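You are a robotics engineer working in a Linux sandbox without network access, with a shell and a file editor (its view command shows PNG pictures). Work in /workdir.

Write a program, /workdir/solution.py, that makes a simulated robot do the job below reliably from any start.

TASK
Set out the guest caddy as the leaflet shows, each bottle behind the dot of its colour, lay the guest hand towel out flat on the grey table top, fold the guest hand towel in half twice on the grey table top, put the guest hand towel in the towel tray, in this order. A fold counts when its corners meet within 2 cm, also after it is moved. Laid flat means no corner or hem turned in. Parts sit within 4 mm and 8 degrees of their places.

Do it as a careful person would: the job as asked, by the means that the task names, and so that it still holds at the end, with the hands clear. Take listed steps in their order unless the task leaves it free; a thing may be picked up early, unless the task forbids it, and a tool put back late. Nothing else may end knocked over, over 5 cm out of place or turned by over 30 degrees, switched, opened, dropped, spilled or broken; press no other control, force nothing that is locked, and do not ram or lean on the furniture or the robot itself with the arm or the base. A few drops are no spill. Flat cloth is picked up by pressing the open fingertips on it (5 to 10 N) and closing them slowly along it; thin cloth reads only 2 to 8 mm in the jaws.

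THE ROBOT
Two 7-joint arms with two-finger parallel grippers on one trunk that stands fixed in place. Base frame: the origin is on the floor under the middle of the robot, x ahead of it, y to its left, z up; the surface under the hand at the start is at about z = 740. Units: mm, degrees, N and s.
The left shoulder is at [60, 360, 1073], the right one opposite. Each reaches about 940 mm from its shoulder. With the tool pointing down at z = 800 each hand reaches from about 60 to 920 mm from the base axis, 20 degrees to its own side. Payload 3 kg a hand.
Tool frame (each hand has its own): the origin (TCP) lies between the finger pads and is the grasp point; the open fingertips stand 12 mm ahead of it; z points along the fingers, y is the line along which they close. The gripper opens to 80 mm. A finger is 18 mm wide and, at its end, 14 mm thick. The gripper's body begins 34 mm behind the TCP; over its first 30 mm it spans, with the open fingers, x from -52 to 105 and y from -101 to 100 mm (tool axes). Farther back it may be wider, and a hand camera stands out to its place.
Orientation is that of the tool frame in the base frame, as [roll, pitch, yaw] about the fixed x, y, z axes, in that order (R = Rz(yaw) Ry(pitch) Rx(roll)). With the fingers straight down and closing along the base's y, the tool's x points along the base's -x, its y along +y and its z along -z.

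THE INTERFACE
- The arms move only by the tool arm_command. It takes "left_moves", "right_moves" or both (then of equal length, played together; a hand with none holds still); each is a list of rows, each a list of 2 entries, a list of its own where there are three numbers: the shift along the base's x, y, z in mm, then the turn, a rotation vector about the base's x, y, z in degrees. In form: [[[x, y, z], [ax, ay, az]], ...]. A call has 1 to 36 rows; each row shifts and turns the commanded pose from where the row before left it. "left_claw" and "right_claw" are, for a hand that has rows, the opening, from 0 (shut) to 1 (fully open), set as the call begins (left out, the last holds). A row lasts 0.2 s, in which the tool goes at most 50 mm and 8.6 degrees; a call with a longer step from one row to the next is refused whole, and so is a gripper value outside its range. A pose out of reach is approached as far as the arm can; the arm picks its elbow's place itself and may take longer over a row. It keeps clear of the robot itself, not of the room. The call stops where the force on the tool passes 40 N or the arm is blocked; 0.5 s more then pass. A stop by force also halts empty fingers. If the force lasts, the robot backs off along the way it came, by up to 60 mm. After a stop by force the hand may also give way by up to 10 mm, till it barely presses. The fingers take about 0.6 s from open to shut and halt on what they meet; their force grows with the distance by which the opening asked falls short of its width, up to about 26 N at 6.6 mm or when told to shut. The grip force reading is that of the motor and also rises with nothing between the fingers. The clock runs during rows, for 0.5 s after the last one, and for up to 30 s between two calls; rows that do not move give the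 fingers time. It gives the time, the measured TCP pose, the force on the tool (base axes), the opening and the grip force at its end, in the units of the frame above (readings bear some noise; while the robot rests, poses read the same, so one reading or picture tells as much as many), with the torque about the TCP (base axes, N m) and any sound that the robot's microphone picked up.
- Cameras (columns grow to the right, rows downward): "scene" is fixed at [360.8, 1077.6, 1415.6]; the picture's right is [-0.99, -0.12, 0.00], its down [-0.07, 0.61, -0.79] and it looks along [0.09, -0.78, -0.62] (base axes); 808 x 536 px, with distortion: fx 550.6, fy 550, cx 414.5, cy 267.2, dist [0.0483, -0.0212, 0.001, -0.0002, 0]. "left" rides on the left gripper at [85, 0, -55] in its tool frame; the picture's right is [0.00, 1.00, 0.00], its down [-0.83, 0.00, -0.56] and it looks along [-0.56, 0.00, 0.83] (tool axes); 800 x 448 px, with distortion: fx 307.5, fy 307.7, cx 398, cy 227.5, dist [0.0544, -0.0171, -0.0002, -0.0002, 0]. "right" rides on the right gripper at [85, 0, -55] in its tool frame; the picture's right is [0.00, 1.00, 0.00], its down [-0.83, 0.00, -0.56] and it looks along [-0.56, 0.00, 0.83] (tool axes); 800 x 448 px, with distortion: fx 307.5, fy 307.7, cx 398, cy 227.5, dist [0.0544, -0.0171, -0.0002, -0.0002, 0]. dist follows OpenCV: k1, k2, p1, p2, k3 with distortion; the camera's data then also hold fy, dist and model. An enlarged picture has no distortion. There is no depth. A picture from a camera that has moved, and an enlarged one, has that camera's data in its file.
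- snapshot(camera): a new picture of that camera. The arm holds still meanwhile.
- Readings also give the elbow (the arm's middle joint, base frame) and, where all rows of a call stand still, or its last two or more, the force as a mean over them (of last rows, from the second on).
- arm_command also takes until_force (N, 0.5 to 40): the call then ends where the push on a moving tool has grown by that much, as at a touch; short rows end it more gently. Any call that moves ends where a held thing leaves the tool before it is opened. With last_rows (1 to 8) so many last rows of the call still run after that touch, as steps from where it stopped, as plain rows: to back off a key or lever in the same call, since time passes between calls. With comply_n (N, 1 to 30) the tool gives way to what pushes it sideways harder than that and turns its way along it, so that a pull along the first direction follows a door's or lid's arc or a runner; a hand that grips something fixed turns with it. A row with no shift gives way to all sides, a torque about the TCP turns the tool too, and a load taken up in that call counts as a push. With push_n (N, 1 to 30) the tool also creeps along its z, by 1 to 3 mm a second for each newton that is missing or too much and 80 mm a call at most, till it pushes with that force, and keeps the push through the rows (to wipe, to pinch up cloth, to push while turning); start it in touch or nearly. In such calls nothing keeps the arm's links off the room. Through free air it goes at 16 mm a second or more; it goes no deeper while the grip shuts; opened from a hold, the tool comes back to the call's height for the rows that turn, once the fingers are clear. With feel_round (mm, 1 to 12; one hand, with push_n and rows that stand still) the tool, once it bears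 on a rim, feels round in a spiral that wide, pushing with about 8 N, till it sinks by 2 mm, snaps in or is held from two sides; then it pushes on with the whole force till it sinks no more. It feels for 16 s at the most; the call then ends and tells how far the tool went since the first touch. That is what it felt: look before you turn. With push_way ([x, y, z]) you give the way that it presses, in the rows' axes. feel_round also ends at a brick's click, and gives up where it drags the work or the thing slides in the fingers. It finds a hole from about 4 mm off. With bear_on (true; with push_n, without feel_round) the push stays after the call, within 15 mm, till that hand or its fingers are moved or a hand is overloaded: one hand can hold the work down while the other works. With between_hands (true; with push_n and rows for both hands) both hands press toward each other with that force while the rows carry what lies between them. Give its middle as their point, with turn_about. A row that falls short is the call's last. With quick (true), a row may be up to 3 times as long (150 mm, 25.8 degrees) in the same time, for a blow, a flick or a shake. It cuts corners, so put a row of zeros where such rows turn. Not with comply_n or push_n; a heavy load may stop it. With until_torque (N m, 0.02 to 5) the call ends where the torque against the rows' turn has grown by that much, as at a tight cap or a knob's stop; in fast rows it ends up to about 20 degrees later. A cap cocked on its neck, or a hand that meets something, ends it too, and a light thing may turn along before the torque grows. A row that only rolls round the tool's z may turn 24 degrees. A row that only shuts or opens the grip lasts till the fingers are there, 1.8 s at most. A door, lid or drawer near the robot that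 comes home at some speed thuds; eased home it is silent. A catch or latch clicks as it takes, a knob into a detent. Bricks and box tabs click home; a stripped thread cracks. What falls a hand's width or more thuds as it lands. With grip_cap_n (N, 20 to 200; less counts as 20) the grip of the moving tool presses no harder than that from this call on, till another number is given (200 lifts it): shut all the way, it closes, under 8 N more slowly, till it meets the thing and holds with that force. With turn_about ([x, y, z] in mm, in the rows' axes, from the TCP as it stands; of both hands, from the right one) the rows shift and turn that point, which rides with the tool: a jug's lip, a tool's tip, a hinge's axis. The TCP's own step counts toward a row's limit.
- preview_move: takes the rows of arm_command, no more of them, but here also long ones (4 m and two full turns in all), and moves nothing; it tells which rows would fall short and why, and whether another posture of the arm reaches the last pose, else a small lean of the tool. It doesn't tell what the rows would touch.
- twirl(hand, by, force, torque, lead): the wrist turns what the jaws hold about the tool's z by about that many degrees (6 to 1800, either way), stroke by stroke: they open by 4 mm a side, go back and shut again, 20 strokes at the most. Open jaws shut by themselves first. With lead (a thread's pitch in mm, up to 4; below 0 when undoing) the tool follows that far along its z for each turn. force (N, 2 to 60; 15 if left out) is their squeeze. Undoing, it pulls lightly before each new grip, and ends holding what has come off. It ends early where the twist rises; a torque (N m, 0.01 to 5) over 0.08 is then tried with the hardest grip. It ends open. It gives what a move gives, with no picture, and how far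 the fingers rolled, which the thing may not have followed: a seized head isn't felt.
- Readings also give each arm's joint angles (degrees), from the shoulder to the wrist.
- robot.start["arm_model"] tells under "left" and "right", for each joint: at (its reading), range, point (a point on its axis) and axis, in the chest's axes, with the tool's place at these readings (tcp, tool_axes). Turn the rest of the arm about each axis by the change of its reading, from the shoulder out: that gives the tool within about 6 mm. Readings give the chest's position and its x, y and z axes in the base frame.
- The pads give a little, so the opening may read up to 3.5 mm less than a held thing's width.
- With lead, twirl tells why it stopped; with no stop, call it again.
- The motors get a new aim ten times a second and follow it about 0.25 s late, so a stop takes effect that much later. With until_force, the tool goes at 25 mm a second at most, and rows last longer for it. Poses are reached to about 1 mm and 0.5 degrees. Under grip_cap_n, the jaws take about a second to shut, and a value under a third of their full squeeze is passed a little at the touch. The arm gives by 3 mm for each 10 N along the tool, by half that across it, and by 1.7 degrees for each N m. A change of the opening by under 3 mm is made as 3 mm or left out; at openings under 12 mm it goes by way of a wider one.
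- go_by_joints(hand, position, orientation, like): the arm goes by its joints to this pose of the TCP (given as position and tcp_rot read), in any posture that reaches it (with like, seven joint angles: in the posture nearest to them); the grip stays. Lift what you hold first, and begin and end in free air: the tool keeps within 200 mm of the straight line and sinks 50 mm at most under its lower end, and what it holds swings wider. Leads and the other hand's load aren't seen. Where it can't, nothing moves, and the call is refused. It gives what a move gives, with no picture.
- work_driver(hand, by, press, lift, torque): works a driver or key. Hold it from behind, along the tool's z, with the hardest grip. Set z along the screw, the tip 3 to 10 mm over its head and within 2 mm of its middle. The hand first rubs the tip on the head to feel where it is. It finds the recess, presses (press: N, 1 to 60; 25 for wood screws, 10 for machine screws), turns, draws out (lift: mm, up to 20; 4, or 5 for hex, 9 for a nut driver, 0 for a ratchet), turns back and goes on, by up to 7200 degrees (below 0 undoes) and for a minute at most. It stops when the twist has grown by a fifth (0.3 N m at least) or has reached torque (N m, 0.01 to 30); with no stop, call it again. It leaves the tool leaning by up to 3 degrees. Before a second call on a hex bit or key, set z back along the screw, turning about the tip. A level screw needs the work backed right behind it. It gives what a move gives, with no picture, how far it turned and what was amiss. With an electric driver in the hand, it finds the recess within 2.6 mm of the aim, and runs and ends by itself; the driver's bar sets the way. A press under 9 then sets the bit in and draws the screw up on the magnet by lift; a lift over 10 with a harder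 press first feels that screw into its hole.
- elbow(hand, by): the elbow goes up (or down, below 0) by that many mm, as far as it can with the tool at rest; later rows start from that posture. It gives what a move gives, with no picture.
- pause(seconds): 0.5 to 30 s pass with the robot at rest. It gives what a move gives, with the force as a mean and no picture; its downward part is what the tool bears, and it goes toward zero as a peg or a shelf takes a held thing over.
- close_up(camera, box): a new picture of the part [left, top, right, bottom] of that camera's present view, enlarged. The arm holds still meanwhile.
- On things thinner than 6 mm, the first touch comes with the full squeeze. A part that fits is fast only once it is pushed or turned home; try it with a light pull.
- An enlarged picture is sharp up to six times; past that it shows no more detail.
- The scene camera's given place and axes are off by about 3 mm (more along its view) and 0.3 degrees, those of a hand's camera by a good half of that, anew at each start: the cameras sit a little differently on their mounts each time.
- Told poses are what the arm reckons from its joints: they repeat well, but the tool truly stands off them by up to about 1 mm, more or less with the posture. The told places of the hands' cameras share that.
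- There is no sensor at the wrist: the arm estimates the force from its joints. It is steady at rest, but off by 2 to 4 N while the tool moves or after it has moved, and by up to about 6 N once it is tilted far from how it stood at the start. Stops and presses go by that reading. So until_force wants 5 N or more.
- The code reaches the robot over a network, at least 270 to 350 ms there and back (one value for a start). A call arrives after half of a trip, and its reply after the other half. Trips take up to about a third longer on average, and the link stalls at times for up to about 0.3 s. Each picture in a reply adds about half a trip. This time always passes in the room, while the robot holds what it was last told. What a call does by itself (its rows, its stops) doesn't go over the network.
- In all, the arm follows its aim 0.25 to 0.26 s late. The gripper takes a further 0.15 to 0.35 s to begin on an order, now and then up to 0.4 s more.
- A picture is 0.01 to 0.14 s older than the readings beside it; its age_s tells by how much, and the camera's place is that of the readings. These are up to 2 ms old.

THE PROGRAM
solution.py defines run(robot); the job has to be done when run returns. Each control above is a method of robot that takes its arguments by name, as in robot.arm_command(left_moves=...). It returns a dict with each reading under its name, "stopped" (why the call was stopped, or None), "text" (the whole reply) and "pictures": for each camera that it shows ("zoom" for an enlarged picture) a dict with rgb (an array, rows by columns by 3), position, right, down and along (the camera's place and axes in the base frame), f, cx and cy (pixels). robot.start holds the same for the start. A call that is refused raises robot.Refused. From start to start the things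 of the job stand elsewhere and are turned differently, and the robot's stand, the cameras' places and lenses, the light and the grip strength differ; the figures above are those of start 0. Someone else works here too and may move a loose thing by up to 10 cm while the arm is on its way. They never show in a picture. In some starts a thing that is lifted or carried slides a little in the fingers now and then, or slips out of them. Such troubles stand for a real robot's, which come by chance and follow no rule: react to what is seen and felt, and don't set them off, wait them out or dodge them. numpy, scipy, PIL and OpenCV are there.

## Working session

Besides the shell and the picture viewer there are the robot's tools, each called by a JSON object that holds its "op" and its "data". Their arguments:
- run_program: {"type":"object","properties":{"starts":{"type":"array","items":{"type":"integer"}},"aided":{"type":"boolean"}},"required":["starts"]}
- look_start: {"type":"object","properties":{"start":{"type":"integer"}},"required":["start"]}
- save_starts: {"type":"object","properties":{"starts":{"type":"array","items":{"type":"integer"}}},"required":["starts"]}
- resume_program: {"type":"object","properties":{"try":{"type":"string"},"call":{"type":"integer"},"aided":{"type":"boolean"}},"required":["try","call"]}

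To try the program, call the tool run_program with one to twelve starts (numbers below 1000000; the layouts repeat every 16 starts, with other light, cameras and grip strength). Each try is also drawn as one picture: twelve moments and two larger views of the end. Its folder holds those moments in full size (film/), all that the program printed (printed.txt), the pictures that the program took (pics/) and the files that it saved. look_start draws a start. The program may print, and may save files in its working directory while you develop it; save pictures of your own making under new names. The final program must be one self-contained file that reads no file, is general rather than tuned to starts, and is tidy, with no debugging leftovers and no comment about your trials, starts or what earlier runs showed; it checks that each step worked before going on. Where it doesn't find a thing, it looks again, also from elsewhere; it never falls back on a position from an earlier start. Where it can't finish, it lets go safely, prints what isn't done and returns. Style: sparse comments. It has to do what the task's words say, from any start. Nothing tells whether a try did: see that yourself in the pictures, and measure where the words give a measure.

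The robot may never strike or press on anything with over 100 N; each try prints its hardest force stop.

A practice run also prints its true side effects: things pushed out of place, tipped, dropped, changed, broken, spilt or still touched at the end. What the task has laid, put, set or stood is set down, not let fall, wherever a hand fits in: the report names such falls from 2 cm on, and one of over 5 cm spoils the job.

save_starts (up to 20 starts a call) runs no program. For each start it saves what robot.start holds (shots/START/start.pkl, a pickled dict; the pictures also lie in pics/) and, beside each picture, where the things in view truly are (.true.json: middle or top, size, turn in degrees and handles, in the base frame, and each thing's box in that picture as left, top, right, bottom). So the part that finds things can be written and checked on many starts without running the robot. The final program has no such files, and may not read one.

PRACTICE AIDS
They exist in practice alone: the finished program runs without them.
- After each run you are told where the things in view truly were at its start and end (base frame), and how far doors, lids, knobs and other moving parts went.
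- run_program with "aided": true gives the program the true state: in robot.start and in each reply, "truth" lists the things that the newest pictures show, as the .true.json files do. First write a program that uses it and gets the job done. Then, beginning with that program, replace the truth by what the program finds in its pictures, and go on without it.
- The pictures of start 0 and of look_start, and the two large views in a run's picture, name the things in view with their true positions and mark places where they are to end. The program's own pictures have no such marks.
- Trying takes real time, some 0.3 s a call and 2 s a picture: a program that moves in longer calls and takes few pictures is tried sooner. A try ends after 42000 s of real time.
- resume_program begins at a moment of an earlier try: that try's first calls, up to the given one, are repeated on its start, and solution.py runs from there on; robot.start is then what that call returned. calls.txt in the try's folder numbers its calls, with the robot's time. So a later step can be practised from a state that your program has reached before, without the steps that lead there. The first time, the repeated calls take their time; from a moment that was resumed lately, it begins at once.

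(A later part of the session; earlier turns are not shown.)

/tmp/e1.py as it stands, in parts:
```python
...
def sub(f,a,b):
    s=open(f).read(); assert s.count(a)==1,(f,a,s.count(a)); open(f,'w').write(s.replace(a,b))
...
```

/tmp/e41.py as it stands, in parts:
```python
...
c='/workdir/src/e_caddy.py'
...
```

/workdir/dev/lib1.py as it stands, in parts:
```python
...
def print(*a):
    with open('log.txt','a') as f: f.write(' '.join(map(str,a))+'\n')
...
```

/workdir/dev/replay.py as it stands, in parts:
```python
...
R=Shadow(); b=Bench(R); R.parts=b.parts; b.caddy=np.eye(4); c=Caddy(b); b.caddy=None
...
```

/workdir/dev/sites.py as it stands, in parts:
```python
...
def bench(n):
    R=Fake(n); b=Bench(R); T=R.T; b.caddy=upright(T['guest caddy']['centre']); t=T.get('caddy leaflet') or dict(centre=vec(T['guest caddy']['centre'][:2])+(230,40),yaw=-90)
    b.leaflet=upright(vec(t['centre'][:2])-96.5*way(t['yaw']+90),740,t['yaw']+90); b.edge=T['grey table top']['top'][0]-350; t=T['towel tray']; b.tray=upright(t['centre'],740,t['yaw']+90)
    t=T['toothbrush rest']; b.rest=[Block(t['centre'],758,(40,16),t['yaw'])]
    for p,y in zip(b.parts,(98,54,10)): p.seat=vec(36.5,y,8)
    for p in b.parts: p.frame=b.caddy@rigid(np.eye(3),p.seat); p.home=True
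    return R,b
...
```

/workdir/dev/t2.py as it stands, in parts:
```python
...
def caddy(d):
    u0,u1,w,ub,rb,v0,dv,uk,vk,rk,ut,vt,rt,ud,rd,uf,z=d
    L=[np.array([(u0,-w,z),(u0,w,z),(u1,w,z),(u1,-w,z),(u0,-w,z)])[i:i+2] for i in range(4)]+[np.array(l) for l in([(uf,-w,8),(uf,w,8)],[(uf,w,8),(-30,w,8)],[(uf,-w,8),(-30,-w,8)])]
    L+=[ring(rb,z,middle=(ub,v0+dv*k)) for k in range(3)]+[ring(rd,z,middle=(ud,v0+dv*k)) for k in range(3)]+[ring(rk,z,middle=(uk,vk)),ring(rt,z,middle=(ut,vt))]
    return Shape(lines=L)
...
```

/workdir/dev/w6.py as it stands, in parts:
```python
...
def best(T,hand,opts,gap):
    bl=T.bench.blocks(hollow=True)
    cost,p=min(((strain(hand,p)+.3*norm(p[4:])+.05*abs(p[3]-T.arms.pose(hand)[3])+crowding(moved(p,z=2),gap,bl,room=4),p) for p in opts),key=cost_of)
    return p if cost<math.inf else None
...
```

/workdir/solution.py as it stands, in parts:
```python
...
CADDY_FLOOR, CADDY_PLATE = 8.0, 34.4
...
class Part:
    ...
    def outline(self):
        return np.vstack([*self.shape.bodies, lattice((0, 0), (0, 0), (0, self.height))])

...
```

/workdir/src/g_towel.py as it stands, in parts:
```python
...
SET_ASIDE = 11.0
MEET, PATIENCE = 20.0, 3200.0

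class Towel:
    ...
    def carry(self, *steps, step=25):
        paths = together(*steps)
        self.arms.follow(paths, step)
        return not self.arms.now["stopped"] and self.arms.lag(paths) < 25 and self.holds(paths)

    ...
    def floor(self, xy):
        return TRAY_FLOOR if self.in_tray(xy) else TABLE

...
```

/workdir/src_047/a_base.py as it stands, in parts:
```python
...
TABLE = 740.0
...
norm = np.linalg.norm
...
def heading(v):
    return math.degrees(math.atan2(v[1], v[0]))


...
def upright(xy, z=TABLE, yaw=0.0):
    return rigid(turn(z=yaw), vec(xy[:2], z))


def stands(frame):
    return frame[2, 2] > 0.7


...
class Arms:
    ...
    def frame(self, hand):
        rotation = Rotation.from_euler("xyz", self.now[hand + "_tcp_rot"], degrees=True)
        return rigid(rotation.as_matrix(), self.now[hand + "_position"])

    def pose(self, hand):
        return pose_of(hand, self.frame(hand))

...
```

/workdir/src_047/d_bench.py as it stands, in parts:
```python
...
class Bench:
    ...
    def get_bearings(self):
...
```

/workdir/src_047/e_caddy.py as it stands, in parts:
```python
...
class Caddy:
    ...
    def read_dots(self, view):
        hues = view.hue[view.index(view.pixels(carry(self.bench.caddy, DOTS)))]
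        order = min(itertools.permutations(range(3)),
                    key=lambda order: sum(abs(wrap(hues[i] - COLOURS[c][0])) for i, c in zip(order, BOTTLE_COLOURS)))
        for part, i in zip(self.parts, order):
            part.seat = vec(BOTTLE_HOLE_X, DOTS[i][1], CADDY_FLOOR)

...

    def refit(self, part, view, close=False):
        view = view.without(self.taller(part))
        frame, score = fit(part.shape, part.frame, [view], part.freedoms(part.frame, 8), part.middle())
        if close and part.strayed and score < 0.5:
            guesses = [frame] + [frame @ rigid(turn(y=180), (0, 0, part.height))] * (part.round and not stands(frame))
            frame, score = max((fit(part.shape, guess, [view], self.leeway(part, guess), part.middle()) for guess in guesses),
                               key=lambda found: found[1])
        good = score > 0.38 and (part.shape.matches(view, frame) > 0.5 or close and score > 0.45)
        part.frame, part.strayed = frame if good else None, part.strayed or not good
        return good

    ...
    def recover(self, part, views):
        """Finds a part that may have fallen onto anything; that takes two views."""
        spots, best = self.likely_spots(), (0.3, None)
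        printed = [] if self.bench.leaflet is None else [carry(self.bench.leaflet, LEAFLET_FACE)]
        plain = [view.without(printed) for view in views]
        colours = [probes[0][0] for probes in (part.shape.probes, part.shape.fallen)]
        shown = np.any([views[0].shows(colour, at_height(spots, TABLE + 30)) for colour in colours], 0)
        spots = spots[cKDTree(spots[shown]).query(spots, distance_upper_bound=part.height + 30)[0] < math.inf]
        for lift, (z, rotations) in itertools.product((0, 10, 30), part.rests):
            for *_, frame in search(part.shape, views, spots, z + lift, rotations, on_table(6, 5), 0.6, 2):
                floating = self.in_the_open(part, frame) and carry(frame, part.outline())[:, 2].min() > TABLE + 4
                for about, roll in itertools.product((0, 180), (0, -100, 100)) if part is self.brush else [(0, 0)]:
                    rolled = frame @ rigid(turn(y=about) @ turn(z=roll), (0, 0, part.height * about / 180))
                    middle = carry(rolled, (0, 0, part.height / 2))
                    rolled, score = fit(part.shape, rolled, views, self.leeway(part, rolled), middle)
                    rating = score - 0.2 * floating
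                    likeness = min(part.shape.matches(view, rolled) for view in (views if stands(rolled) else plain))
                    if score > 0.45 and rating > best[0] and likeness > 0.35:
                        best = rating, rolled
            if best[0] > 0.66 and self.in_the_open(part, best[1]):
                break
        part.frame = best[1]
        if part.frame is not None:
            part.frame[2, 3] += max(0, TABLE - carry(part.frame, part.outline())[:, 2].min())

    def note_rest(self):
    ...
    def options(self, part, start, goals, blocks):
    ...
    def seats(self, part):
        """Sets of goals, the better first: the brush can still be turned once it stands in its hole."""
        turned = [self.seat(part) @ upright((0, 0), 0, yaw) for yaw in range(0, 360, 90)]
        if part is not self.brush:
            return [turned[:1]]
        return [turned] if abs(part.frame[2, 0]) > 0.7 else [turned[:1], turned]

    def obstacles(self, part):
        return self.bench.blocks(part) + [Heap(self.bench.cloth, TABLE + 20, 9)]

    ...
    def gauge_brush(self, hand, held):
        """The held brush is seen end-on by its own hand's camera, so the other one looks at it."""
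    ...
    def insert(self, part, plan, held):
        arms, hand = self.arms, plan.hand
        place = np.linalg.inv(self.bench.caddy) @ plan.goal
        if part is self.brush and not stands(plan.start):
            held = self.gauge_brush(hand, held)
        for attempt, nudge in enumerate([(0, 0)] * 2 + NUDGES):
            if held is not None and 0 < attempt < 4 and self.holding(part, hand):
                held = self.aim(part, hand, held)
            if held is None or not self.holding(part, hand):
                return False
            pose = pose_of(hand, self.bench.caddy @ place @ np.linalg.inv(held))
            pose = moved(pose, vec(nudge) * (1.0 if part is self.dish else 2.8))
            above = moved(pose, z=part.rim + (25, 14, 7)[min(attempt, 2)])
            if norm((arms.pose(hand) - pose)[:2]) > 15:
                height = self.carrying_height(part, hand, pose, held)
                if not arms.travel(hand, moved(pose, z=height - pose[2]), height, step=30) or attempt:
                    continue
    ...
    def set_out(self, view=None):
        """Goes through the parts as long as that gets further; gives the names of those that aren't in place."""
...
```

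```bash
cd /workdir; grep -n "" runs/054_start330/log.txt | sed -n 1,400p | grep -n -i "dish\|lower\|stir\|plan" | cut -c1-240 | tail -40; ls runs/054_start330/pics | grep png | tr '\n' ' '; sed -n 150,200p runs/054_start330/calls.txt | tr '\n' ';'; cat dev/replay.py
```

```text
1:1:8 10.9 plan green bottle -> [Plan(0 right [ 522. -313.  804.   -0.    0.    0.] [ 725. -263.  812.    0.    0.    0.]) True]   
4:4:34 56.0 plan yellow bottle -> [Plan(2 right [ 571. -412.  804.   90.    0.    0.] [ 725. -307.  812.   90.    0.    0.]) True]   
7:7:56 95.7 plan pink bottle -> [Plan(2 right [ 459. -223.  804.   90.    0.    0.] [ 725. -351.  812.   90.    0.    0.]) True]   
10:10:78 136.4 plan beaker -> [Plan(1 right [ 471. -516.  810.   45.    0.    0.] [ 720. -407.  818.   45.    0.    0.]) True]   
14:14:103 178.3 plan toothbrush -> [Plan(6 right [ 425. -432.  758.   76.    4.   15.] [ 727. -462.  899.   90.    1.  -75.]) True]   
18:18:150 268.0 plan soap dish -> [Plan(46 right [ 514. -153.  761.   87.    1.   10.] [ 650. -256.  769.    0.   10.    0.]) True]   
20:20:172 310.5 is_home soap dish . -> False [0.41, 0.31, 0.16, 0.11, 0.67] T[654.0, -295.0] z748.0 tilt7 yaw90.0 seat[ 652.8 -296. ] 
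21:21:172 310.5 put_in soap dish -> True [0.65, 0.62, 0.45, 0.14, 0.09]  cpu2
22:22:184 318.1 plan soap dish -> [None False]   
23:23:192 318.1 plan soap dish -> [None False]   
24:24:192 318.1 put_in soap dish -> False   
25:25:202 328.5 plan soap dish -> [None False]   
26:26:202 328.5 put_in soap dish -> False   
27:27:202 328.5 set_out -> [soap dish soap] [0.72, 0.72, 0.73, 0.72, 0.69]  cpu17
77:77:354 644.8 plan soap dish -> [None False]   
78:78:354 644.8 put_in soap dish -> False   
79:79:354 644.8 set_out -> [soap dish soap] [0.56, 0.74, 0.81]  
80:80:354 644.8 DONE {'caddy': ['soap dish', 'soap'], 'towel': []}
000_left.png 000_right.png 000_scene.png 005_right.png 008_right.png 009_left.png 013_right.png 022_right.png 028_right.png 040_right.png 042_right.png 046_right.png 058_right.png 060_right.png 068_right.png 071_right.png 075_right.png 082_right.png 085_right.png 096_right.png 099_right.png 102_right.png 113_right.png 119_right.png 126_right.png 128_right.png 132_right.png 144_left.png 149_right.png 154_right.png 163_right.png 180_right.png 182_right.png 185_right.png 195_right.png 200_right.png 208_right.png 210_right.png 212_right.png 231_right.png 249_right.png 270_right.png 274_left.png 275_right.png 285_left.png 286_right.png 288_left.png 289_right.png 295_left.png 296_right.png 300_right.png 305_right.png 306_left.png 316_right.png 317_left.png 319_right.png 320_left.png 328_left.png 330_left.png 345_left.png 347_left.png 349_left.png 351_left.png 353_left.png 370_left.png 372_left.png 387_left.png 389_left.png 394_right.png 396_right.png 398_right.png 150 269.1 s preview_move;151 273.6 s arm_command;152 274.0 s snapshot;153 275.8 s arm_command;154 278.4 s arm_command;155 279.7 s arm_command;156 281.0 s arm_command;157 282.2 s arm_command;158 284.3 s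 arm_command;159 285.7 s arm_command;160 289.2 s arm_command;161 289.5 s snapshot;162 291.9 s arm_command;163 293.1 s arm_command;164 294.4 s arm_command;165 294.8 s snapshot;166 297.1 s arm_command;167 304.0 s arm_command;168 305.4 s arm_command;169 306.9 s arm_command;170 308.7 s arm_command;171 310.5 s arm_command;172 310.9 s snapshot;173 314.7 s arm_command;174 315.1 s snapshot;175 318.1 s arm_command;176 318.5 s snapshot;177 320.1 s preview_move;178 320.6 s preview_move;179 321.0 s preview_move;180 321.3 s preview_move;181 321.7 s preview_move;182 322.0 s preview_move;183 322.4 s preview_move;184 322.8 s preview_move;185 323.5 s preview_move;186 323.9 s preview_move;187 324.3 s preview_move;188 324.7 s preview_move;189 325.0 s preview_move;190 325.4 s preview_move;191 325.8 s preview_move;192 326.1 s preview_move;193 328.5 s arm_command;194 328.9 s snapshot;195 330.1 s preview_move;196 330.4 s preview_move;197 330.8 s preview_move;198 331.2 s preview_move;199 331.6 s preview_move;200 332.0 s preview_move;# shadow replay: kinematic arms, recorded pictures
import sys
RUN,ST=sys.argv[1],int(sys.argv[2])
exec(open('/workdir/dev/fake.py').read().split("if __name__")[0])
np.set_printoptions(suppress=True,precision=1,linewidth=200)
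D=f'/workdir/runs/{RUN}_start{ST}'; RC=np.column_stack([(0,1,0),(-.829,0,-.559),(-.559,0,.829)])
SN=[int(l.split()[0]) for l in open(D+'/calls.txt') if 'snapshot' in l]
PICS=[f for f in sorted(glob.glob(D+'/pics/*.png')) if not os.path.basename(f).startswith('000')]
def startof():
    if ST in SHOTS: return shot(ST)[0]
    st=dict(shot(ST%16)[0]); old=st['pictures']; st['pictures']={h:loadpic(f'{D}/pics/000_{h}.png') for h in HANDS}
    for h in HANDS:
        F=rigid(Rotation.from_euler('xyz',st[h+'_tcp_rot'],degrees=True).as_matrix(),st[h+'_position'])
        T=View(st['pictures'][h]).camera@np.linalg.inv(np.linalg.inv(F)@View(old[h]).camera)
        st[h+'_position']=T[:3,3].tolist(); st[h+'_tcp_rot']=Rotation.from_matrix(T[:3,:3]).as_euler('xyz',degrees=True).tolist()
    return st
class Shadow(Fake):
    def __init__(s):
        s.now={}; s.t=0; s.F={}; s.held={}; s.k=0; s.n=0; s.cur=None; pics={}
        s.start=startof(); s.now={k:v for k,v in s.start.items() if k!='pictures'}
        s.mount={h:np.linalg.inv(s.frame(h))@View(s.start['pictures'][h]).camera for h in HANDS}; print(s.mount['right'])
    def put(s,h,f):
        p=loadpic(f); T=rigid(np.column_stack([p[k] for k in ('right','down','along')]),p['position'])@np.linalg.inv(s.mount[h])
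        s.now[h+'_position']=T[:3,3].tolist(); s.now[h+'_tcp_rot']=Rotation.from_matrix(T[:3,:3]).as_euler('xyz',degrees=True).tolist(); return p
    def arm_command(s,**k):
        r=Fake.arm_command(s,**k)
        for h in HANDS:
            if k.get(h+'_claw')==0 and s.cur: r[h+'_finger_gap']=s.cur.width
        return r
    def snapshot(s,camera):
        f=PICS[s.k]; s.n=SN[s.k]; s.k+=1; assert camera in f,(camera,f); old=vec(s.now[camera+'_position']); p=s.put(camera,f)
        if norm(old-s.now[camera+'_position'])>15: print('   diverged',s.n,old,s.now[camera+'_position'])
        g=f'{D}/truth_{s.n:03d}.json'; s.truth={t['name']:t for t in json.load(open(g)) if 'centre' in t} if os.path.exists(g) else {}
        return {'pictures':{camera:p}}
R=Shadow(); b=Bench(R); R.parts=b.parts; b.caddy=np.eye(4); c=Caddy(b); b.caddy=None
_pi=Caddy.put_in
def put_in(s,p): R.cur=p; return _pi(s,p)
Caddy.put_in=put_in
_sc=Bench.spot_caddy; SC=[]; _fit=fit
def fit(*a): r=_fit(*a); SC.append(round(r[1],2)); return r
def spot_caddy(s,*a,**k):
    SC.clear(); r=_sc(s,*a,**k); t=getattr(R,'truth',{}).get('guest caddy')
    if t: print(R.n,'caddy',r,s.caddy[:2,3]-t['centre'][:2],round(heading(s.caddy[:,0]),1),SC)
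    return r
Bench.spot_caddy=spot_caddy
if __name__=='__main__':
    v=b.get_bearings(); c.middle=b.caddy[:2,3].copy(); c.read_dots(v); print(b.eyes.shift); print(c.set_out(v))
```

```bash
cd /workdir; cat src/d_bench.py; grep -n "def crowding" -A32 src/*.py; grep -n "DISH\b.*=\|DISH_SEAT.*=\|CADDY_FLOOR.*=" src/*.py
```

```text
# ---------------------------------------------------------------- the table

PARKED = {hand: vec(330, 680 * SIDE[hand], 1080, 10 * SIDE[hand], 0, 0) for hand in HANDS}


def yaws(limit, step):
    return [turn(z=angle) for angle in range(-limit, limit + 1, step)]


class Bench:
    """What is known of the table and of the things on it."""

    def __init__(self, robot):
        self.arms = Arms(robot)
        self.eyes = Eyes(self.arms)
        self.parts = make_parts()
        self.caddy = self.leaflet = self.tray = self.edge = None
        self.rest = []
        self.cloth = np.zeros((0, 2))

    def headroom(self):
        """The height at which an empty hand passes over all parts."""
        return max([TABLE + 92] + [part.block(part.frame).top for part in self.parts if part.frame is not None]) + 60

    def park(self, hand):
        pose = self.arms.pose(hand)
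        if norm((pose - PARKED[hand])[:3]) > 30:
            aside = eased({hand: moved(pose, (0, 150 * SIDE[hand]))})[hand]
            if norm((pose - self.arms.pose(OTHER[hand]))[:2]) < 240 and not crowding(aside, 80, self.blocks()):
                self.arms.move(hand, aside)
            if self.arms.travel(hand, PARKED[hand], 980, gap=80) and abs(self.arms.now[hand + "_joint angles"][2]) > 18:
                self.arms.by_joints(hand, PARKED[hand])

    def clear_hands(self):
        """Sets down whatever is still held, and takes both hands away."""
        arms = self.arms
        for hand in HANDS:
            if 1.2 < arms.gap(hand) < 75 and arms.now[hand + "_grip_force"] > 8:
                pose = arms.pose(hand)
                arms.move(hand, moved(pose, z=TABLE + 22 - pose[2]), step=10, until_force=7)
                arms.hold([hand], 3, gap=arms.gap(hand) + 20)
        for hand in HANDS:
            self.park(hand)

    def look_at(self, xy, distance=450, hand=None):
        hand = hand or HANDS[int(xy[1] < 60)]
        poses = [looking(vec(xy, TABLE), distance, yaw, slant)
                 for slant in (4, 16, 30, -8, -20) for yaw in (0, azimuth(hand, xy))]
        self.park(OTHER[hand])
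        self.arms.travel(hand, min(poses, key=lambda pose: strain(hand, pose)), 980, gap=80)
        return self.eyes.look(hand)

    def bodies(self, but=None):
        return [body for part in self.parts if part is not but and part.frame is not None for body in part.bodies()]

    def spot_caddy(self, view, hidden=()):
        view, best = view.without(self.bodies() + list(hidden)), (0, 0, None)
        if self.caddy is not None:
            frame, score = fit(CADDY, self.caddy, [view], on_table(7, 2.5))
            best = score, 1, frame
        if best[0] < 0.46:
            spots = lattice((250, 850), (-900, 300), step=8)
            found = search(CADDY, [view], spots, TABLE, yaws(40, 5), on_table(10, 4), least=0.15)
            best = max([best] + [f for f in found if f[0] > max(0.4, best[0] + 0.1)], key=cost_of)
        if best[0] < 0.33:
            return False
        for part in self.parts:
            if part.home:
                part.frame = best[2] @ np.linalg.inv(self.caddy) @ part.frame
        self.caddy = best[2]
        return True

    def spot_leaflet(self, views):
        spots = self.caddy[:2, 3] + lattice((80, 260), (-240, 240), step=7)
        found = search(LEAFLET, views, spots, TABLE, yaws(16, 2), on_table(10, 2), least=0.15)
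        if found and found[0][0] > 0.3:
            self.leaflet = found[0][2]

    def spot_edge(self, view):
        y = view.eye[1]
        found = search(TABLE_EDGE, [view], lattice((120, self.caddy[0, 3] - 70), (y, y), step=4), TABLE, [np.eye(3)],
                       [slide((1, 0, 0), 6), pivot((0, 0, 1), 2)], least=0.55, tries=2)
        for score, colour, frame in found[:1]:
            floor = carry(frame, level((-25, -25), (-200, 200), 0, 100))
            if score > 0.4 and colour > 0.55 and view.eye[0] > frame[0, 3] - 70 and view.covers(floor):
                self.edge = frame[0, 3]
        return self.edge is not None

    def spot_tray(self, views):
        if self.tray is not None:
            frame, score = fit(TRAY, self.tray, views, on_table(7, 3))
            if score > 0.36 and sum(TRAY.matches(view, frame) for view in views) > 0.35:
                self.tray = frame
                return True
        spots = lattice((250, 850), (-150, 900), step=14)
        for score, _, frame in search(TRAY, views, spots, TABLE, yaws(90, 10), on_table(14, 6), 0.5, tries=5)[:1]:
            if score > 0.25 and (self.tray is None or max(TRAY.edges(view, frame)[3] for view in views) > 0.9):
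                self.tray = frame
                return True
        return False

    def find_tray(self):
        places = [] if self.tray is None else [self.tray[:2, 3]] * 2
        for place in places[:1] + [vec(560, y) for y in (400, 650, 150)] + places[1:]:
            if self.spot_tray([self.look_at(place, 480)]) and norm(self.tray[:2, 3] - place) < 200:
                return
        raise GiveUp("the towel tray isn't found")

    def spot_cloth(self, view):
        mask = cv2.morphologyEx(np.uint8(view.mask("purple")) & view.open, cv2.MORPH_OPEN, np.ones((15, 15)))
        points = view.onto(np.argwhere(mask[::4, ::4])[:, ::-1] * 4, TABLE + 12) if mask.any() else np.zeros((0, 2))
        self.cloth = np.unique((points / 20).round(), axis=0) * 20

    def get_bearings(self):
        views = itertools.chain(self.eyes.first.values(), (self.look_at(vec(520, y)) for y in (-300, -600, 0, 300)))
        if not any(self.spot_caddy(view) for view in views):
            raise GiveUp("the caddy isn't found")
        views = (self.look_at(self.caddy[:2, 3] - (back, -150)) for back in (220, 320, 420))
        if not any(self.spot_edge(view) for view in itertools.chain(self.eyes.first.values(), views)):
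            raise GiveUp("the table's edge isn't found")
        views = [*self.eyes.first.values(), self.look_at(self.caddy[:2, 3] - (100, 0))]
        self.spot_caddy(views[-1])
        self.spot_leaflet(views)
        self.spot_tray([self.eyes.first["left"], self.eyes.look("left")])
        return views[-1]

    def fixtures(self, hollow):
        """Blocks for the things that are to stay where they are; of a hollow tray, for its walls."""
        yaw = heading(self.caddy[:, 0])
        blocks = [Block(carry(self.caddy, (x, y, 0)), TABLE + top, half, yaw) for x, y, top, half in (
            (0, 0, CADDY_FLOOR, (67, 125)), (32, 0, CADDY_PLATE, (35, 125)), (*DISH_SEAT, 14, (30, 47)))]
        front = self.caddy @ upright((95, 0), 0) if self.leaflet is None else self.leaflet
        blocks += [Block(carry(front, (97 + 12 * k, 0, 0)), TABLE + min(265, 24 * (k + 1) / LEAFLET_LEAN),
                         (97 - 12 * k, 340 if self.leaflet is None else 210), heading(front[:, 0])) for k in range(6)]
        if self.tray is not None:
            pieces = ([(141 * side, 0, (0, 106), 3) for side in (1, -1)] + [(0, 106 * side, (141, 0), 3) for side in (1, -1)]
                      if hollow else [(0, 0, (131, 96), 14)])
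            blocks += [Block(carry(self.tray, (x, y, 0)), TABLE + 35, half, heading(self.tray[:, 0]), radius)
                       for x, y, half, radius in pieces]
        return blocks + self.rest

    def blocks(self, but=None, hollow=False):
        return self.fixtures(hollow) + [p.block(p.frame) for p in self.parts if p is not but and p.frame is not None]


src/a_base.py:201:def crowding(pose, gap, blocks, gripped=(), room=12.0):
src/a_base.py-202-    """0 where the hand has room, more as it nears things, infinite where it would touch."""
src/a_base.py-203-    frame = frame_of(pose)
src/a_base.py-204-    palm, tips = carry(frame, PALM), carry(frame, fingers(gap))
src/a_base.py-205-    if palm[:, 2].min() < TABLE + 4 or tips[:, 2].min() < TABLE + 0.5:
src/a_base.py-206-        return math.inf
src/a_base.py-207-    whole = np.vstack([palm, tips])
src/a_base.py-208-    gaps = np.array([b.distance(whole) for b in blocks] + [b.distance(palm) + 6 for b in gripped] + [room])
src/a_base.py-209-    return math.inf if gaps.min() < 0.5 else float(np.sum(np.maximum(room - gaps, 0) ** 2) * 40 / room ** 2)
src/a_base.py-210-
src/a_base.py-211-
src/a_base.py-212-# ---------------------------------------------------------------- arms
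src/a_base.py-213-
src/a_base.py-214-class Arms:
src/a_base.py-215-    def __init__(self, robot):
src/a_base.py-216-        self.robot, self.now = robot, robot.start
src/a_base.py-217-
src/a_base.py-218-    def frame(self, hand):
src/a_base.py-219-        rotation = Rotation.from_euler("xyz", self.now[hand + "_tcp_rot"], degrees=True)
src/a_base.py-220-        return rigid(rotation.as_matrix(), self.now[hand + "_position"])
src/a_base.py-221-
src/a_base.py-222-    def pose(self, hand):
src/a_base.py-223-        return pose_of(hand, self.frame(hand))
src/a_base.py-224-
src/a_base.py-225-    def gap(self, hand):
src/a_base.py-226-        return self.now[hand + "_finger_gap"]
src/a_base.py-227-
src/a_base.py-228-    def rows(self, paths, step, swing):
src/a_base.py-229-        """Rows that take each hand through its list of poses, all hands in time."""
src/a_base.py-230-        paths = {hand: [self.pose(hand), *path] for hand, path in paths.items()}
src/a_base.py-231-        rows = {hand: [] for hand in paths}
src/a_base.py-232-        for legs in zip(*[zip(path, path[1:]) for path in paths.values()]):
src/a_base.py-233-            count = max(math.ceil(max(norm((b - a)[:3]) / step, (abs(b[3] - a[3]) + norm((b - a)[4:])) / swing, 1))
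src/c_things.py:4:CADDY_FLOOR, CADDY_PLATE = 8.0, 34.4
src/c_things.py:8:BEAKER_HOLE, BRUSH_HOLE, DISH_SEAT = vec(30.4, -46), vec(36.6, -102), vec(-36.2, 66.1)
src/c_things.py:79:DISH = Shape([np.vstack([ring(9.5, 13, (16, 32.8)), ring(9.5, 0, (14.6, 32.6))])], lines=[ring(4, 14.4, (17.2, 34.3))],
```

```bash
cd /workdir; sed -n 228,321p src/a_base.py; grep -n "preview\|short" runs/054_start330/log.txt | head; sed -n 18,30p runs/054_start330/log.txt | cut -c1-300
```

```text
    def rows(self, paths, step, swing):
        """Rows that take each hand through its list of poses, all hands in time."""
        paths = {hand: [self.pose(hand), *path] for hand, path in paths.items()}
        rows = {hand: [] for hand in paths}
        for legs in zip(*[zip(path, path[1:]) for path in paths.values()]):
            count = max(math.ceil(max(norm((b - a)[:3]) / step, (abs(b[3] - a[3]) + norm((b - a)[4:])) / swing, 1))
                        for a, b in legs)
            for hand, (a, b) in zip(paths, legs):
                poses = np.linspace(a, b, count + 1)
                for p, q in zip(poses, poses[1:]):
                    spin = Rotation.from_matrix(axes(q) @ axes(p).T).as_rotvec(degrees=True)
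                    rows[hand].append([(q - p)[:3].tolist(), spin.tolist()])
        return rows

    def command(self, rows, gap=None, **options):
        for hand, moves in rows.items():
            options[hand + "_moves"] = moves
            if gap is not None:
                options[hand + "_claw"] = min(gap, 80) / 80
        self.now = self.robot.arm_command(**options)
        if "left the tool" in (self.now["stopped"] or ""):
            # Only once the fingers have come to rest does their gap tell whether they are empty.
            self.now = {**self.robot.pause(seconds=1.5), "stopped": self.now["stopped"]}
        return not self.now["stopped"]

    def hold(self, hands, rows=1, gap=None, **options):
        return self.command({hand: [STILL] * rows for hand in hands}, gap, **options)

    def follow(self, paths, step=48.0, gap=None, **options):
        """True if the hands went all the way."""
        rows = self.rows(paths, step, 8.4)
        for i in range(0, max(map(len, rows.values())), 36):
            if not self.command({hand: moves[i:i + 36] for hand, moves in rows.items()}, gap, **options):
                return False
        if self.lag(paths) > 2.5 and not options:
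            self.hold(paths)
        return self.lag(paths) < 8

    def lag(self, paths):
        return max(norm((self.pose(hand) - path[-1])[:3]) for hand, path in paths.items())

    def move(self, hand, *poses, **options):
        return self.follow({hand: poses}, **options)

    def settle(self, hand, pose):
        for _ in range(3):
            error = self.pose(hand) - pose
            if norm(error[:3]) < 0.4 and norm(error[3:]) < 0.4:
                break
            self.move(hand, pose, pose)

    def route(self, hand, start, goal, height):
        """Up, round the shoulder at no less than that height, and down."""
        first, last = start.copy(), goal.copy()
        first[2], last[2] = max(start[2], height), max(goal[2], height)
        shoulder = SHOULDER[hand][:2]
        path = []
        for share in np.linspace(0, 1, math.ceil(norm((last - first)[:2]) / 140) + 1)[1:]:
            pose = first + share * (last - first)
            radius = np.interp(share, (0, 1), [norm(p[:2] - shoulder) for p in (first, last)])
            angle = np.interp(share, (0, 1), [azimuth(hand, p) for p in (first, last)])
            pose[:2] = shoulder + radius * way(angle)
            path.append(pose)
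        return [first] * bool(first[2] > start[2] + 1) + path + [goal] * bool(last[2] > goal[2] or not path)

    def travel(self, hand, goal, height=890.0, **options):
        if self.move(hand, *self.route(hand, self.pose(hand), goal, height), **options):
            return True
        aloft = min(self.pose(hand)[2], goal[2]) >= min(height, TABLE + 130)
        return not self.now["stopped"] and aloft and self.by_joints(hand, goal)

    def by_joints(self, hand, goal):
        """Goes there in the posture nearest to the one with the elbow up."""
        turns, inward = Rotation.from_matrix(axes(goal)).as_euler("xyz", degrees=True), -SIDE[hand] * azimuth(hand, goal)
        try:
            self.now = self.robot.go_by_joints(hand=hand, position=goal[:3].tolist(), orientation=turns.tolist(),
                                               like=[inward, -10, 0, 135, 0, 55, inward + SIDE[hand] * float(goal[3])])
        except self.robot.Refused:
            return False
        return self.lag({hand: [goal]}) < 8

    def routes(self, goals, height):
        paths = {hand: self.route(hand, self.pose(hand), goal, height) for hand, goal in goals.items()}
        return {hand: path + path[-1:] * (max(map(len, paths.values())) - len(path)) for hand, path in paths.items()}

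    def can_follow(self, paths):
        rows = self.rows(paths, 400, 60)
        try:
            reply = self.robot.preview_move(**{hand + "_moves": moves for hand, moves in rows.items()})
        except self.robot.Refused:
            return False
        return "every row is in reach" in reply["text"]


28:  PREVIEW 203 left hand would fall short: row 7, 8, 9, 10, 11 (row 7: the arm would meet the other arm; short by 83.0 mm and 2.0 degrees; another posture of the arm reaches the last pose)
29:right hand would fall short: row 11 (row 11: the arm would meet the other arm; short b
30:  PREVIEW 206 left hand would fall short: row 6 (row 6: the arm would meet the other arm; short by 78.0 mm and 2.0 degrees; another posture of the arm reaches the last pose)
31:  PREVIEW 207 left hand would fall short: row 6, 7, 8, 9, 10 (row 6: the arm would meet the other arm; short by 20.0 mm and 0.0 degrees; another posture of the arm reaches the last pose)
32:right hand would fall short: row 10 (row 10: the arm would meet the other arm; short by
33:  PREVIEW 208 left hand would fall short: row 6, 7, 8, 9, 10 (row 6: the arm would meet the other arm; short by 20.0 mm and 0.0 degrees; another posture of the arm reaches the last pose)
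34:right hand would fall short: row 10 (row 10: the arm would meet the other arm; short by
51:  PREVIEW 258 left hand would fall short: row 8, 9, 10, 11 (row 8: the arm would meet the other arm; short by 144.0 mm and 3.0 degrees; another posture of the arm reaches the last pose)
52:right hand would fall short: row 11 (row 11: the arm would meet the other arm; short by 
150 268.0 plan soap dish -> [Plan(46 right [ 514. -153.  761.   87.    1.   10.] [ 650. -256.  769.    0.   10.    0.]) True]   
  STOP 168 305.4 stopped in row 2 (right hand): the force on the tool changed by as much as was asked; the commanded pose now lies on the row's line, as far along as the tool go
172 310.5 is_home soap dish . -> False [0.41, 0.31, 0.16, 0.11, 0.67] T[654.0, -295.0] z748.0 tilt7 yaw90.0 seat[ 652.8 -296. ] 
172 310.5 put_in soap dish -> True [0.65, 0.62, 0.45, 0.14, 0.09]  cpu2
184 318.1 plan soap dish -> [None False]   
192 318.1 plan soap dish -> [None False]   
192 318.1 put_in soap dish -> False   
202 328.5 plan soap dish -> [None False]   
202 328.5 put_in soap dish -> False   
202 328.5 set_out -> [soap dish soap] [0.72, 0.72, 0.73, 0.72, 0.69]  cpu17
  PREVIEW 203 left hand would fall short: row 7, 8, 9, 10, 11 (row 7: the arm would meet the other arm; short by 83.0 mm and 2.0 degrees; another posture of the arm reaches the last pose)
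right hand would fall short: row 11 (row 11: the arm would meet the other arm; short b
  PREVIEW 206 left hand would fall short: row 6 (row 6: the arm would meet the other arm; short by 78.0 mm and 2.0 degrees; another posture of the arm reaches the last pose)
```

```bash
cd /workdir/dev; cat > /tmp/rp330.py <<'EOF'
import sys
sys.argv=['x','054','330']
src=open('/workdir/dev/replay.py').read().split("if __name__=='__main__'")[0]
exec(src)
import pickle
_plan=Caddy.plan
def plan(s,p):
    if p is s.dish:
        print('PLAN',R.n,p.frame[:3,3],heading(p.frame[:,0]),p.frame[:3,2], s.arms.pose('right'))
        blocks=s.obstacles(p)
        for o in s.options(p,p.frame,s.seats(p)[0],blocks): print('   opt',round(o.cost),o.hand,o.pick,o.place)
        if R.n>170:
            pickle.dump((s.bench.caddy,p.frame,[q.frame for q in s.parts],s.bench.leaflet,s.bench.edge,s.bench.rest,s.bench.cloth),open('/tmp/st330.pkl','wb'))
            raise SystemExit
    return _plan(s,p)
Caddy.plan=plan
v=b.get_bearings(); c.middle=b.caddy[:2,3].copy(); c.read_dots(v); print(c.set_out(v))
EOF
timeout 500 python /tmp/rp330.py 2>&1 | tail -40
```

```text
[[ -0.   -0.8  -0.6  84.6]
 [  1.   -0.   -0.    0.7]
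 [ -0.   -0.6   0.8 -55.8]
 [  0.    0.    0.    1. ]]
6 caddy True [-2.7 -2.5] 0.4 [0.43, 0.72, 0.72, 0.4]
7 caddy True [-2.7 -2.5] 0.4 [0.72]
17 caddy True [-1.1 -2.6] 0.2 [0.6]
22 caddy True [-1.4 -2.4] 0.2 [0.58]
31 caddy True [-0.9 -2.5] 0.3 [0.69]
33 caddy True [-3.1 -2.7] 0.3 [0.7]
45 caddy True [ 1.4 -4.1] 0.3 [0.58]
47 caddy True [ 1.6 -4.3] 0.3 [0.51]
53 caddy True [ 1.4 -4.1] 0.3 [0.67]
55 caddy True [-2.9 -2.8] 0.3 [0.67]
64 caddy True [ 1.4 -3.8] 0.2 [0.58]
66 caddy True [ 1.3 -3.7] 0.3 [0.46, 0.21, 0.12, 0.09]
75 caddy True [ 1.3 -3.7] 0.2 [0.52]
77 caddy True [-2.4 -2.8] 0.3 [0.67]
89 caddy True [-0.7 -3.5] 0.1 [0.38, 0.38, 0.12, 0.21]
94 caddy True [-0.7 -3.9] 0.2 [0.35, 0.39, 0.13, 0.27]
100 caddy True [-0.6 -3.7] 0.2 [0.42, 0.43, 0.11, 0.17]
102 caddy True [-2.4 -2.8] 0.4 [0.61]
132 caddy True [ 0.8 -5.4] 0.1 [0.61]
147 caddy True [ 0.7 -5.1] 0.0 [0.57]
149 caddy True [-3.  -3.7] 0.3 [0.64]
PLAN 149 [ 554.4 -154.4  740. ] 86.6696360829423 [0. 0. 1.] [ 618.7 -362.6 1108.4    0.3  -19.8   -0.1]
   opt 46 right [ 514.3 -154.2  761.4   86.7    0.6   10. ] [ 650.1 -257.7  769.4    0.3   10.     0.1]
   opt 47 right [ 514.4 -152.1  760.    86.7    0.     0. ] [ 652.2 -257.7  768.     0.3    0.     0. ]
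   opt 55 right [ 514.1 -156.2  762.4   86.7    1.2   20. ] [ 648.1 -257.7  770.4    0.3   20.     0.1]
   opt 64 right [ 514.  -158.1  762.9   86.7    1.7   29.9] [ 646.2 -257.7  770.9    0.3   30.     0.2]
   opt 81 right [ 514.7 -146.1  762.9   86.7   -1.7  -29.9] [ 646.6 -337.9  770.9  180.3   30.     0.2]
161 caddy True [-2.4 -3. ] 0.4 [0.42, 0.15, 0.09, 0.19]
165 caddy True [-2.7 -3.7] 0.4 [0.45, 0.11, 0.19, 0.06]
172 caddy True [-2.8 -3.4] 0.1 [0.41, 0.31, 0.14, 0.12]
174 caddy True [-2.9 -3.1] 0.2 [0.59]
PLAN 176 [ 652.5 -292.1  743.7] -0.607239528228152 [0.1 0.  1. ] [ 581.2 -552.9 1106.     0.6   -8.3   -0.2]
```

```bash
cd /workdir; cp -r src /tmp/src_054; cat > /tmp/e60.py <<'EOF'
exec(open('/tmp/e1.py').read().split("g='/workdir")[0])
f='/workdir/src/e_caddy.py'
sub(f,'''    def refit(self, part, view, close=False):
''','''    def resting(self, part, frame):
        """The same frame, raised if a fit has sunk it into the table or into the caddy's floor."""
        inside = stands(frame) and (np.abs(np.linalg.inv(self.bench.caddy) @ frame[:, 3])[:2] < (55, 113)).all()
        return upright((0, 0), max(0, TABLE + CADDY_FLOOR * inside - carry(frame, part.outline())[:, 2].min())) @ frame

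    def refit(self, part, view, close=False):
''')
sub(f,'''                               key=lambda found: found[1])
        good =''','''                               key=lambda found: found[1])
            frame = self.resting(part, frame) if stands(frame) else frame
        good =''')
sub(f,'''        part.frame = best[1]
        if part.frame is not None:
            part.frame[2, 3] += max(0, TABLE - carry(part.frame, part.outline())[:, 2].min())
''','''        part.frame = None if best[1] is None else self.resting(part, best[1])
''')
sub(f,'''            held = self.gauge_brush(hand, held)
        for attempt''','''            held = self.gauge_brush(hand, held)
        if part is self.dish and norm((plan.start - plan.goal)[:2, 3]) < 12:
            # A dish that has caught on the rim of its recess leans the way it has to go.
            place[:2, 3] += (16 * self.bench.caddy[:2, :2].T @ plan.start[:2, 2]).clip(-2, 2)
        for attempt''')
f='/workdir/src/g_towel.py'
sub(f,'MEET, PATIENCE = 20.0, 3200.0','MEET, PATIENCE = 20.0, 2600.0')
EOF
python /tmp/e60.py; grep -n "def upright" -A4 src/a_base.py; grep -n "def stands" -A3 src/*.py; cat src/*.py > solution.py; head -20 dev/fake.py; ls dev; cat dev/mk.sh; cd dev; timeout 500 python /tmp/rp330.py 2>&1 | tail -8
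```

```text
74:def upright(xy, z=TABLE, yaw=0.0):
75-    return rigid(turn(z=yaw), vec(xy[:2], z))
76-
77-
78-def stands(frame):
src/a_base.py:78:def stands(frame):
src/a_base.py-79-    return frame[2, 2] > 0.7
src/a_base.py-80-
src/a_base.py-81-
# kinematic stand-in: catches Python errors and shows the plans
import sys,copy; sys.path.insert(0,'/workdir/dev')
from data import *
for f in sorted(glob.glob('/workdir/src/*.py')): exec(compile(open(f).read(),f,'exec'))
np.set_printoptions(suppress=True,precision=0,linewidth=200)
from layouts import things
NAMES={'green bottle':'guest shampoo bottle','yellow bottle':'guest conditioner bottle','pink bottle':'guest lotion bottle','beaker':'guest beaker','toothbrush':'guest toothbrush','soap dish':'guest soap dish','soap':'guest soap'}
def truthframe(t):
    if 'brush' in t['name'] and t['tilt']>45:
        e=vec(way(t['yaw']-90),0); return rigid(lying(t['yaw']-90),vec(t['centre'][:2],757)-84*e)
    return upright(t['centre'],t['foot_top_z'][0],t['yaw']+90)
class Fake:
    class Refused(Exception): pass
    def __init__(s,n):
        s.start=shot(n)[0]; s.now={k:v for k,v in s.start.items() if k!='pictures'}; s.T={}; s.t=0; s.F={}; s.held={}
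        for k in range(n%16,48,16): s.T.update(things(k))
    def frame(s,h): return rigid(Rotation.from_euler('xyz',s.now[h+'_tcp_rot'],degrees=True).as_matrix(),s.now[h+'_position'])
    def arm_command(s,**k):
        s.now=dict(s.now,stopped=None)
        for h in HANDS:
a.png
a1.png
a2.png
b.png
c1.py
c2.py
c3.py
c4.py
cam.py
cv.py
data.py
dbg.py
e1.py
e2.py
e3.py
e4.py
e5.py
e6.py
e7.py
e8.py
e9.py
edge1.py
edge2.py
f1.py
f2.py
f3.py
f4.py
f5.py
f6.py
f7.py
f8.py
f9.py
fake.py
faketowel.py
flat1.py
g1.py
g10.py
g11.py
g2.py
g3.py
g4.py
g5.py
g6.py
g7.py
g8.py
g9.py
h1.py
hems0.py
iv.py
iv2.py
iv3.py
layouts.py
lays.py
lg.sh
lib0.py
lib1.py
lib2.py
lk.py
lt.sh
map.py
mk.sh
mont.py
o1.txt
o2.txt
over1.py
over2.py
p21.py
r0.py
r1.py
r2.py
reg43.py
reg44.py
replay.py
sig.py
sitemap.py
sites.py
sites2.py
snap.py
sp.py
st2.py
t1.py
t10.py
t2.py
t3.py
t4.py
t5.py
t6.py
t7.py
t8.py
t9.py
tint1.py
top.py
tr.py
trayt.py
tv.py
tw.py
v1.py
vw.py
vw2.py
vz.py
w0.py
w1.py
w2.py
w3.py
w4.py
w5.py
w5t.py
w6.py
w6t.py
w7.py
w7t.py
w8.py
w8t.py
w9.py
x0.py
x1.py
x2.py
x2t.py
x3.py
x4.py
x4t.py
x5.py
x5t.py
y1.py
y1t.py
y2.py
z1.py
#!/bin/bash
cd /workdir; fs=""; for f in "$@"; do fs="$fs dev/$f.py"; done; cat src/*.py dev/dbg.py dev/c3.py $fs > solution.py; python -m py_compile solution.py && wc -l solution.py
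165 caddy True [-2.7 -3.7] 0.4 [0.45, 0.11, 0.19, 0.06]
172 caddy True [-2.8 -3.4] 0.1 [0.41, 0.31, 0.14, 0.12]
174 caddy True [-2.9 -3.1] 0.2 [0.59]
PLAN 176 [ 652.5 -292.1  751.7] -0.607239528228152 [0.1 0.  1. ] [ 581.2 -552.9 1106.     0.6   -8.3   -0.2]
   opt 56 right [ 652.6 -251.1  771.4   -0.3    4.8   -2.5] [ 650.4 -257.   769.4    0.2   10.     0. ]
   opt 64 right [ 650.7 -251.   772.6   -0.1   14.8   -2.5] [ 648.4 -257.   770.4    0.2   20.     0.1]
   opt 73 right [ 648.9 -250.9  773.3    0.2   24.8   -2.5] [ 646.5 -257.1  770.9    0.2   30.     0.1]
   opt 102 right [ 648.3 -331.1  776.7  180.2   24.8   -2.5] [ 646.8 -337.3  770.9  180.2   30.     0.1]
```

```bash
cd /workdir; cat dev/w0.py; echo ------; cat dev/w8.py; echo -----; grep -n "class Eyes" -A50 src/b_sight.py
```

```text
import random
rnd=random.SystemRandom()
def tw():
    t=SPY.truth.get('guest hand towel'); return np.array(t['own_corners'],float) if t else np.zeros((4,3))
def twlog(tag):
    t=SPY.truth.get('guest hand towel')
    log(SPY.n,SPY.t,tag,*((np.int32(t['own_corners']).tolist(),t['lies_open'],t['top_z']) if t else ()))
def jaw(A,h): return [np.int32(carry(np.linalg.inv(A.frame(h)),x).round()).tolist() for x in tw() if norm(x-A.frame(h)[:3,3])<55 and x[2]>765]
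def who(c,C):
    d=norm(C[:,:2]-c.at,axis=1); return int(d.argmin()) if d.min()<14 else '-'
def heights(A,h,inw):
    F=A.frame(h); g=A.gap(h); t=carry(F,[(0,g/2+3,12),(0,-g/2-3,12)]); t=t[np.argsort(-t[:,:2]@inw)]; return (t[:,2]-740).round(1).tolist()
def I(x): return np.int32(np.round(x)).tolist()
NOTE={}
def trace_towel():
    trace(Towel,'choose_site',lambda s:f'{s.near} {s.far} {s.sideways} edge {s.bench.edge:.0f}')
    trace(Towel,'pinch',lambda s,p,g:f'L{g.layers}/{g.taken} d{g.depth} gap{[NOTE.pop("gap"+h,None) for h in p]} {[NOTE.pop(h,None) for h in p]} pitch{[I(p[h][4:]@way(p[h][3])) for h in p]} at{[I(p[h][:2]) for h in p]}',False)
    trace(Towel,'pleat',lambda s,p:f'{[s.arms.gap(h) for h in p]} {[I(s.arms.pose(h)) for h in p]}',False)
    for n in ('put_down','drag','shake_out','judge','is_flat','unfold','transfer','draw_aside'): trace(Towel,n,args=False)
    trace(Towel,'draw_taut')
    fq=Towel.squeeze
    def squeeze(s,inward,pinch):
        for h in inward: NOTE[h]=heights(s.arms,h,inward[h]),I(s.arms.now[h+'_contact_force'][2])
        fq(s,inward,pinch)
        for h in inward: NOTE['gap'+h]=s.arms.gap(h)
    Towel.squeeze=squeeze
    f=Towel.sight
    def sight(s,c,o,l,w):
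        r=f(s,c,o,l,w); C=tw()
        if w==25 or not r: log(SPY.n,' sight',w,r and [I(r[h]-c[h]) for h in r],'jaw',[jaw(s.arms,h) for h in HANDS],[s.arms.gap(h) for h in HANDS])
        return r
    Towel.sight=sight
    g=Towel.spread
    def spread(s,o):
        log('   hems',' '.join(f'{who(a,tw())}{who(b,tw())}:{d:.1f}' for d,a,b in o.hems()[:4])); return g(s,o)
    Towel.spread=spread
    fg=Towel.gauge
    def gauge(s,hand,target,normals,layers):
        r=fg(s,hand,target,normals,layers); C=tw(); C=C[norm(C[:,:2]-target,axis=1)<70]; C=C[np.argsort(C[:,2])]
        log(SPY.n,' gauge',hand[0],layers,r and (I(r[0]),I(r[1])),'truth low..top',[I(normals@(c[:2]-target))+[int(c[2]-740)] for c in C]); return r
    Towel.gauge=gauge
def sides(o,a=0):
    q=o.quad(a); return q is not None and I(norm(q-np.roll(q,1,0),axis=1))
def loose(b):
    b.rest=[Block(t['centre'],t['foot_top_z'][1],vec(t['size'][:2])/2,t['yaw']) for n,t in SPY.truth.items() if n in NAMES.values() and 'brush' not in n or n=='toothbrush rest']
def flat(T,rounds=6):
    for k in range(rounds+1):
        o=T.look(); twlog(f'look a{o.area:.2f} {sides(o)}')
        if o.is_rectangle(*SHAPES[0]): return o
        if k<rounds: T.spread(o)
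def spreadof(C): return I(max(norm(a-b) for a in C for b in C))
def trayerr(b):
    t=SPY.truth.get('towel tray')
    return t and b.tray is not None and (I(b.tray[:2,3]-t['centre'][:2]),I(wrap(heading(b.tray[:,0])-t['yaw']-90,0,180)))
------
def state(T):
    C=tw()[T.order]; X=way(T.hem_end); N=np.array([X,T.sideways*left_of(X)])
    return [I([*(N@(c-C[0])[:2]),c[2]-740]) for c in C[1:]],spreadof(C[:,:2])
_in=Towel.inspect
def inspect(T,o):
    r=_in(T,o); tray=T.in_tray(o.middle)
    if hasattr(T,'order'): log(SPY.n,SPY.t,'INSP','tray' if tray else 'table',r and I(r[2]@r[1]),*state(T),sides(o,T.hem_end),*(['low',I(r[2]@(r[0]+r[1]-LOW[0])),I(LOW[0]-tw()[T.order[0],:2])] if r and LOW[0] is not None else [])); LOW[0]=None
    return r
Towel.inspect=inspect
_sq=Towel.square_up
LOW=[None]
def square_up(T,o,wanted,low=None):
    LOW[0]=low; r=_sq(T,o,wanted,low); log(SPY.n,SPY.t,'TRAY' if T.in_tray(o.middle) else 'ERR2',r<20,round(r,1) if r<99 else None,*state(T)); return r
Towel.square_up=square_up
_ff=Towel.first_fold
def first_fold(T,o):
    C=tw(); i=np.argsort(C[:,0]); B,A=(sorted(j,key=lambda k:-C[k,1]*T.sideways) for j in(i[:2],i[2:])); T.order=[A[0],B[0],B[1],A[1]]
    r=_ff(T,o); C=tw()[T.order]; f=vec(1,T.sideways,1)
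    log(SPY.n,SPY.t,'ERR1',r,I((C[1]-C[0])*f),I((C[2]-C[3])*f)); return r
Towel.first_fold=first_fold
_lk=Towel.look
def look(T,layers=1):
    if SPY.t>LIMIT and SPY.truth: raise GiveUp('time')
    o=_lk(T,layers); twlog(f'look a{o.area:.2f} {sides(o,T.hem_end)}'); return o
Towel.look=look
_lay=Towel.lay
def lay(T,p,d=False,farther=0): log('   lay short' if d else '   lay sure'); return _lay(T,p,d,farther)
Towel.lay=lay
_pa=Towel.put_away
def put_away(T):
    try: return _pa(T)
    except GiveUp as e: log(SPY.n,SPY.t,'GIVEUP',e); return False
Towel.put_away=put_away
LIMIT=1700
def bt(s):
    if 'guest caddy' not in SPY.truth: return ''
    t,c=SPY.truth.get('guest toothbrush'),SPY.truth['guest caddy']; F=upright(c['centre'],TABLE,c['yaw']+90)
    return t and f"true{(carry(np.linalg.inv(F),t['centre'])[:2]-(36.6,-98)).round()} z{t['foot_top_z'][0]} tilt{t['tilt']} yaw{I(wrap(t['yaw']-c['yaw']))} caddy{c['centre'][:2]} est{s.bench.caddy[:2,3]}"

_dj=do_job
def do_job(*a):
    try: _dj(*a); log(SPY.n,SPY.t,'DONE',a[1])
    except Exception:
        import traceback; log('CRASH',traceback.format_exc()[-500:]); raise
_run=run
@guarded
def run(robot):
    trace_towel(); trace(Caddy,'set_out',args=False); trace(Caddy,'put_in'); trace(Caddy,'look_over'); trace(Caddy,'plan',args=False); trace(Caddy,'see_brush_in_hole',lambda s,v:bt(s),False); trace(Towel,'crosswise_site')
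    trace(Caddy,'is_home',lambda s,p,v:f'{tr(p.name)} seat{s.seat(p)[:2,3]}')
    _run(robot)
-----
292:class Eyes:
293-    """The hand cameras; the place of each is set right by the sight of its own finger pads."""
294-
295-    def __init__(self, arms):
296-        self.arms, self.tint, self.shift, self.first = arms, {}, {}, {}
297-        for hand in HANDS:
298-            picture, tool = arms.robot.start["pictures"][hand], arms.frame(hand)
299-            self.tint[hand] = table_tint(picture)
300-            view = View(picture, self.tint[hand])
301-            seen, score = fit(PADS, tool, [view], [slide(*f) for f in zip(view.camera[:3, :3].T, (7, 7, 12))])
302-            self.shift[hand] = ((tool - seen)[:3, 3] @ view.camera[:3, :3] + PADS_BIAS) * (score > 0.45)
303-            self.first[hand] = self.view(hand, picture)
304-
305-    def view(self, hand, picture):
306-        view = View(picture, self.tint[hand], self.shift[hand])
307-        for each in HANDS:
308-            for finger in np.split(fingers(self.arms.gap(each)), 2):
309-                view.hide(carry(self.arms.frame(each), finger))
310-        view.hide(carry(self.arms.frame(OTHER[hand]), PALM))
311-        return view
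312-
313-    def look(self, hand):
314-        return self.view(hand, self.arms.robot.snapshot(camera=hand)["pictures"][hand])
315-
316-
```

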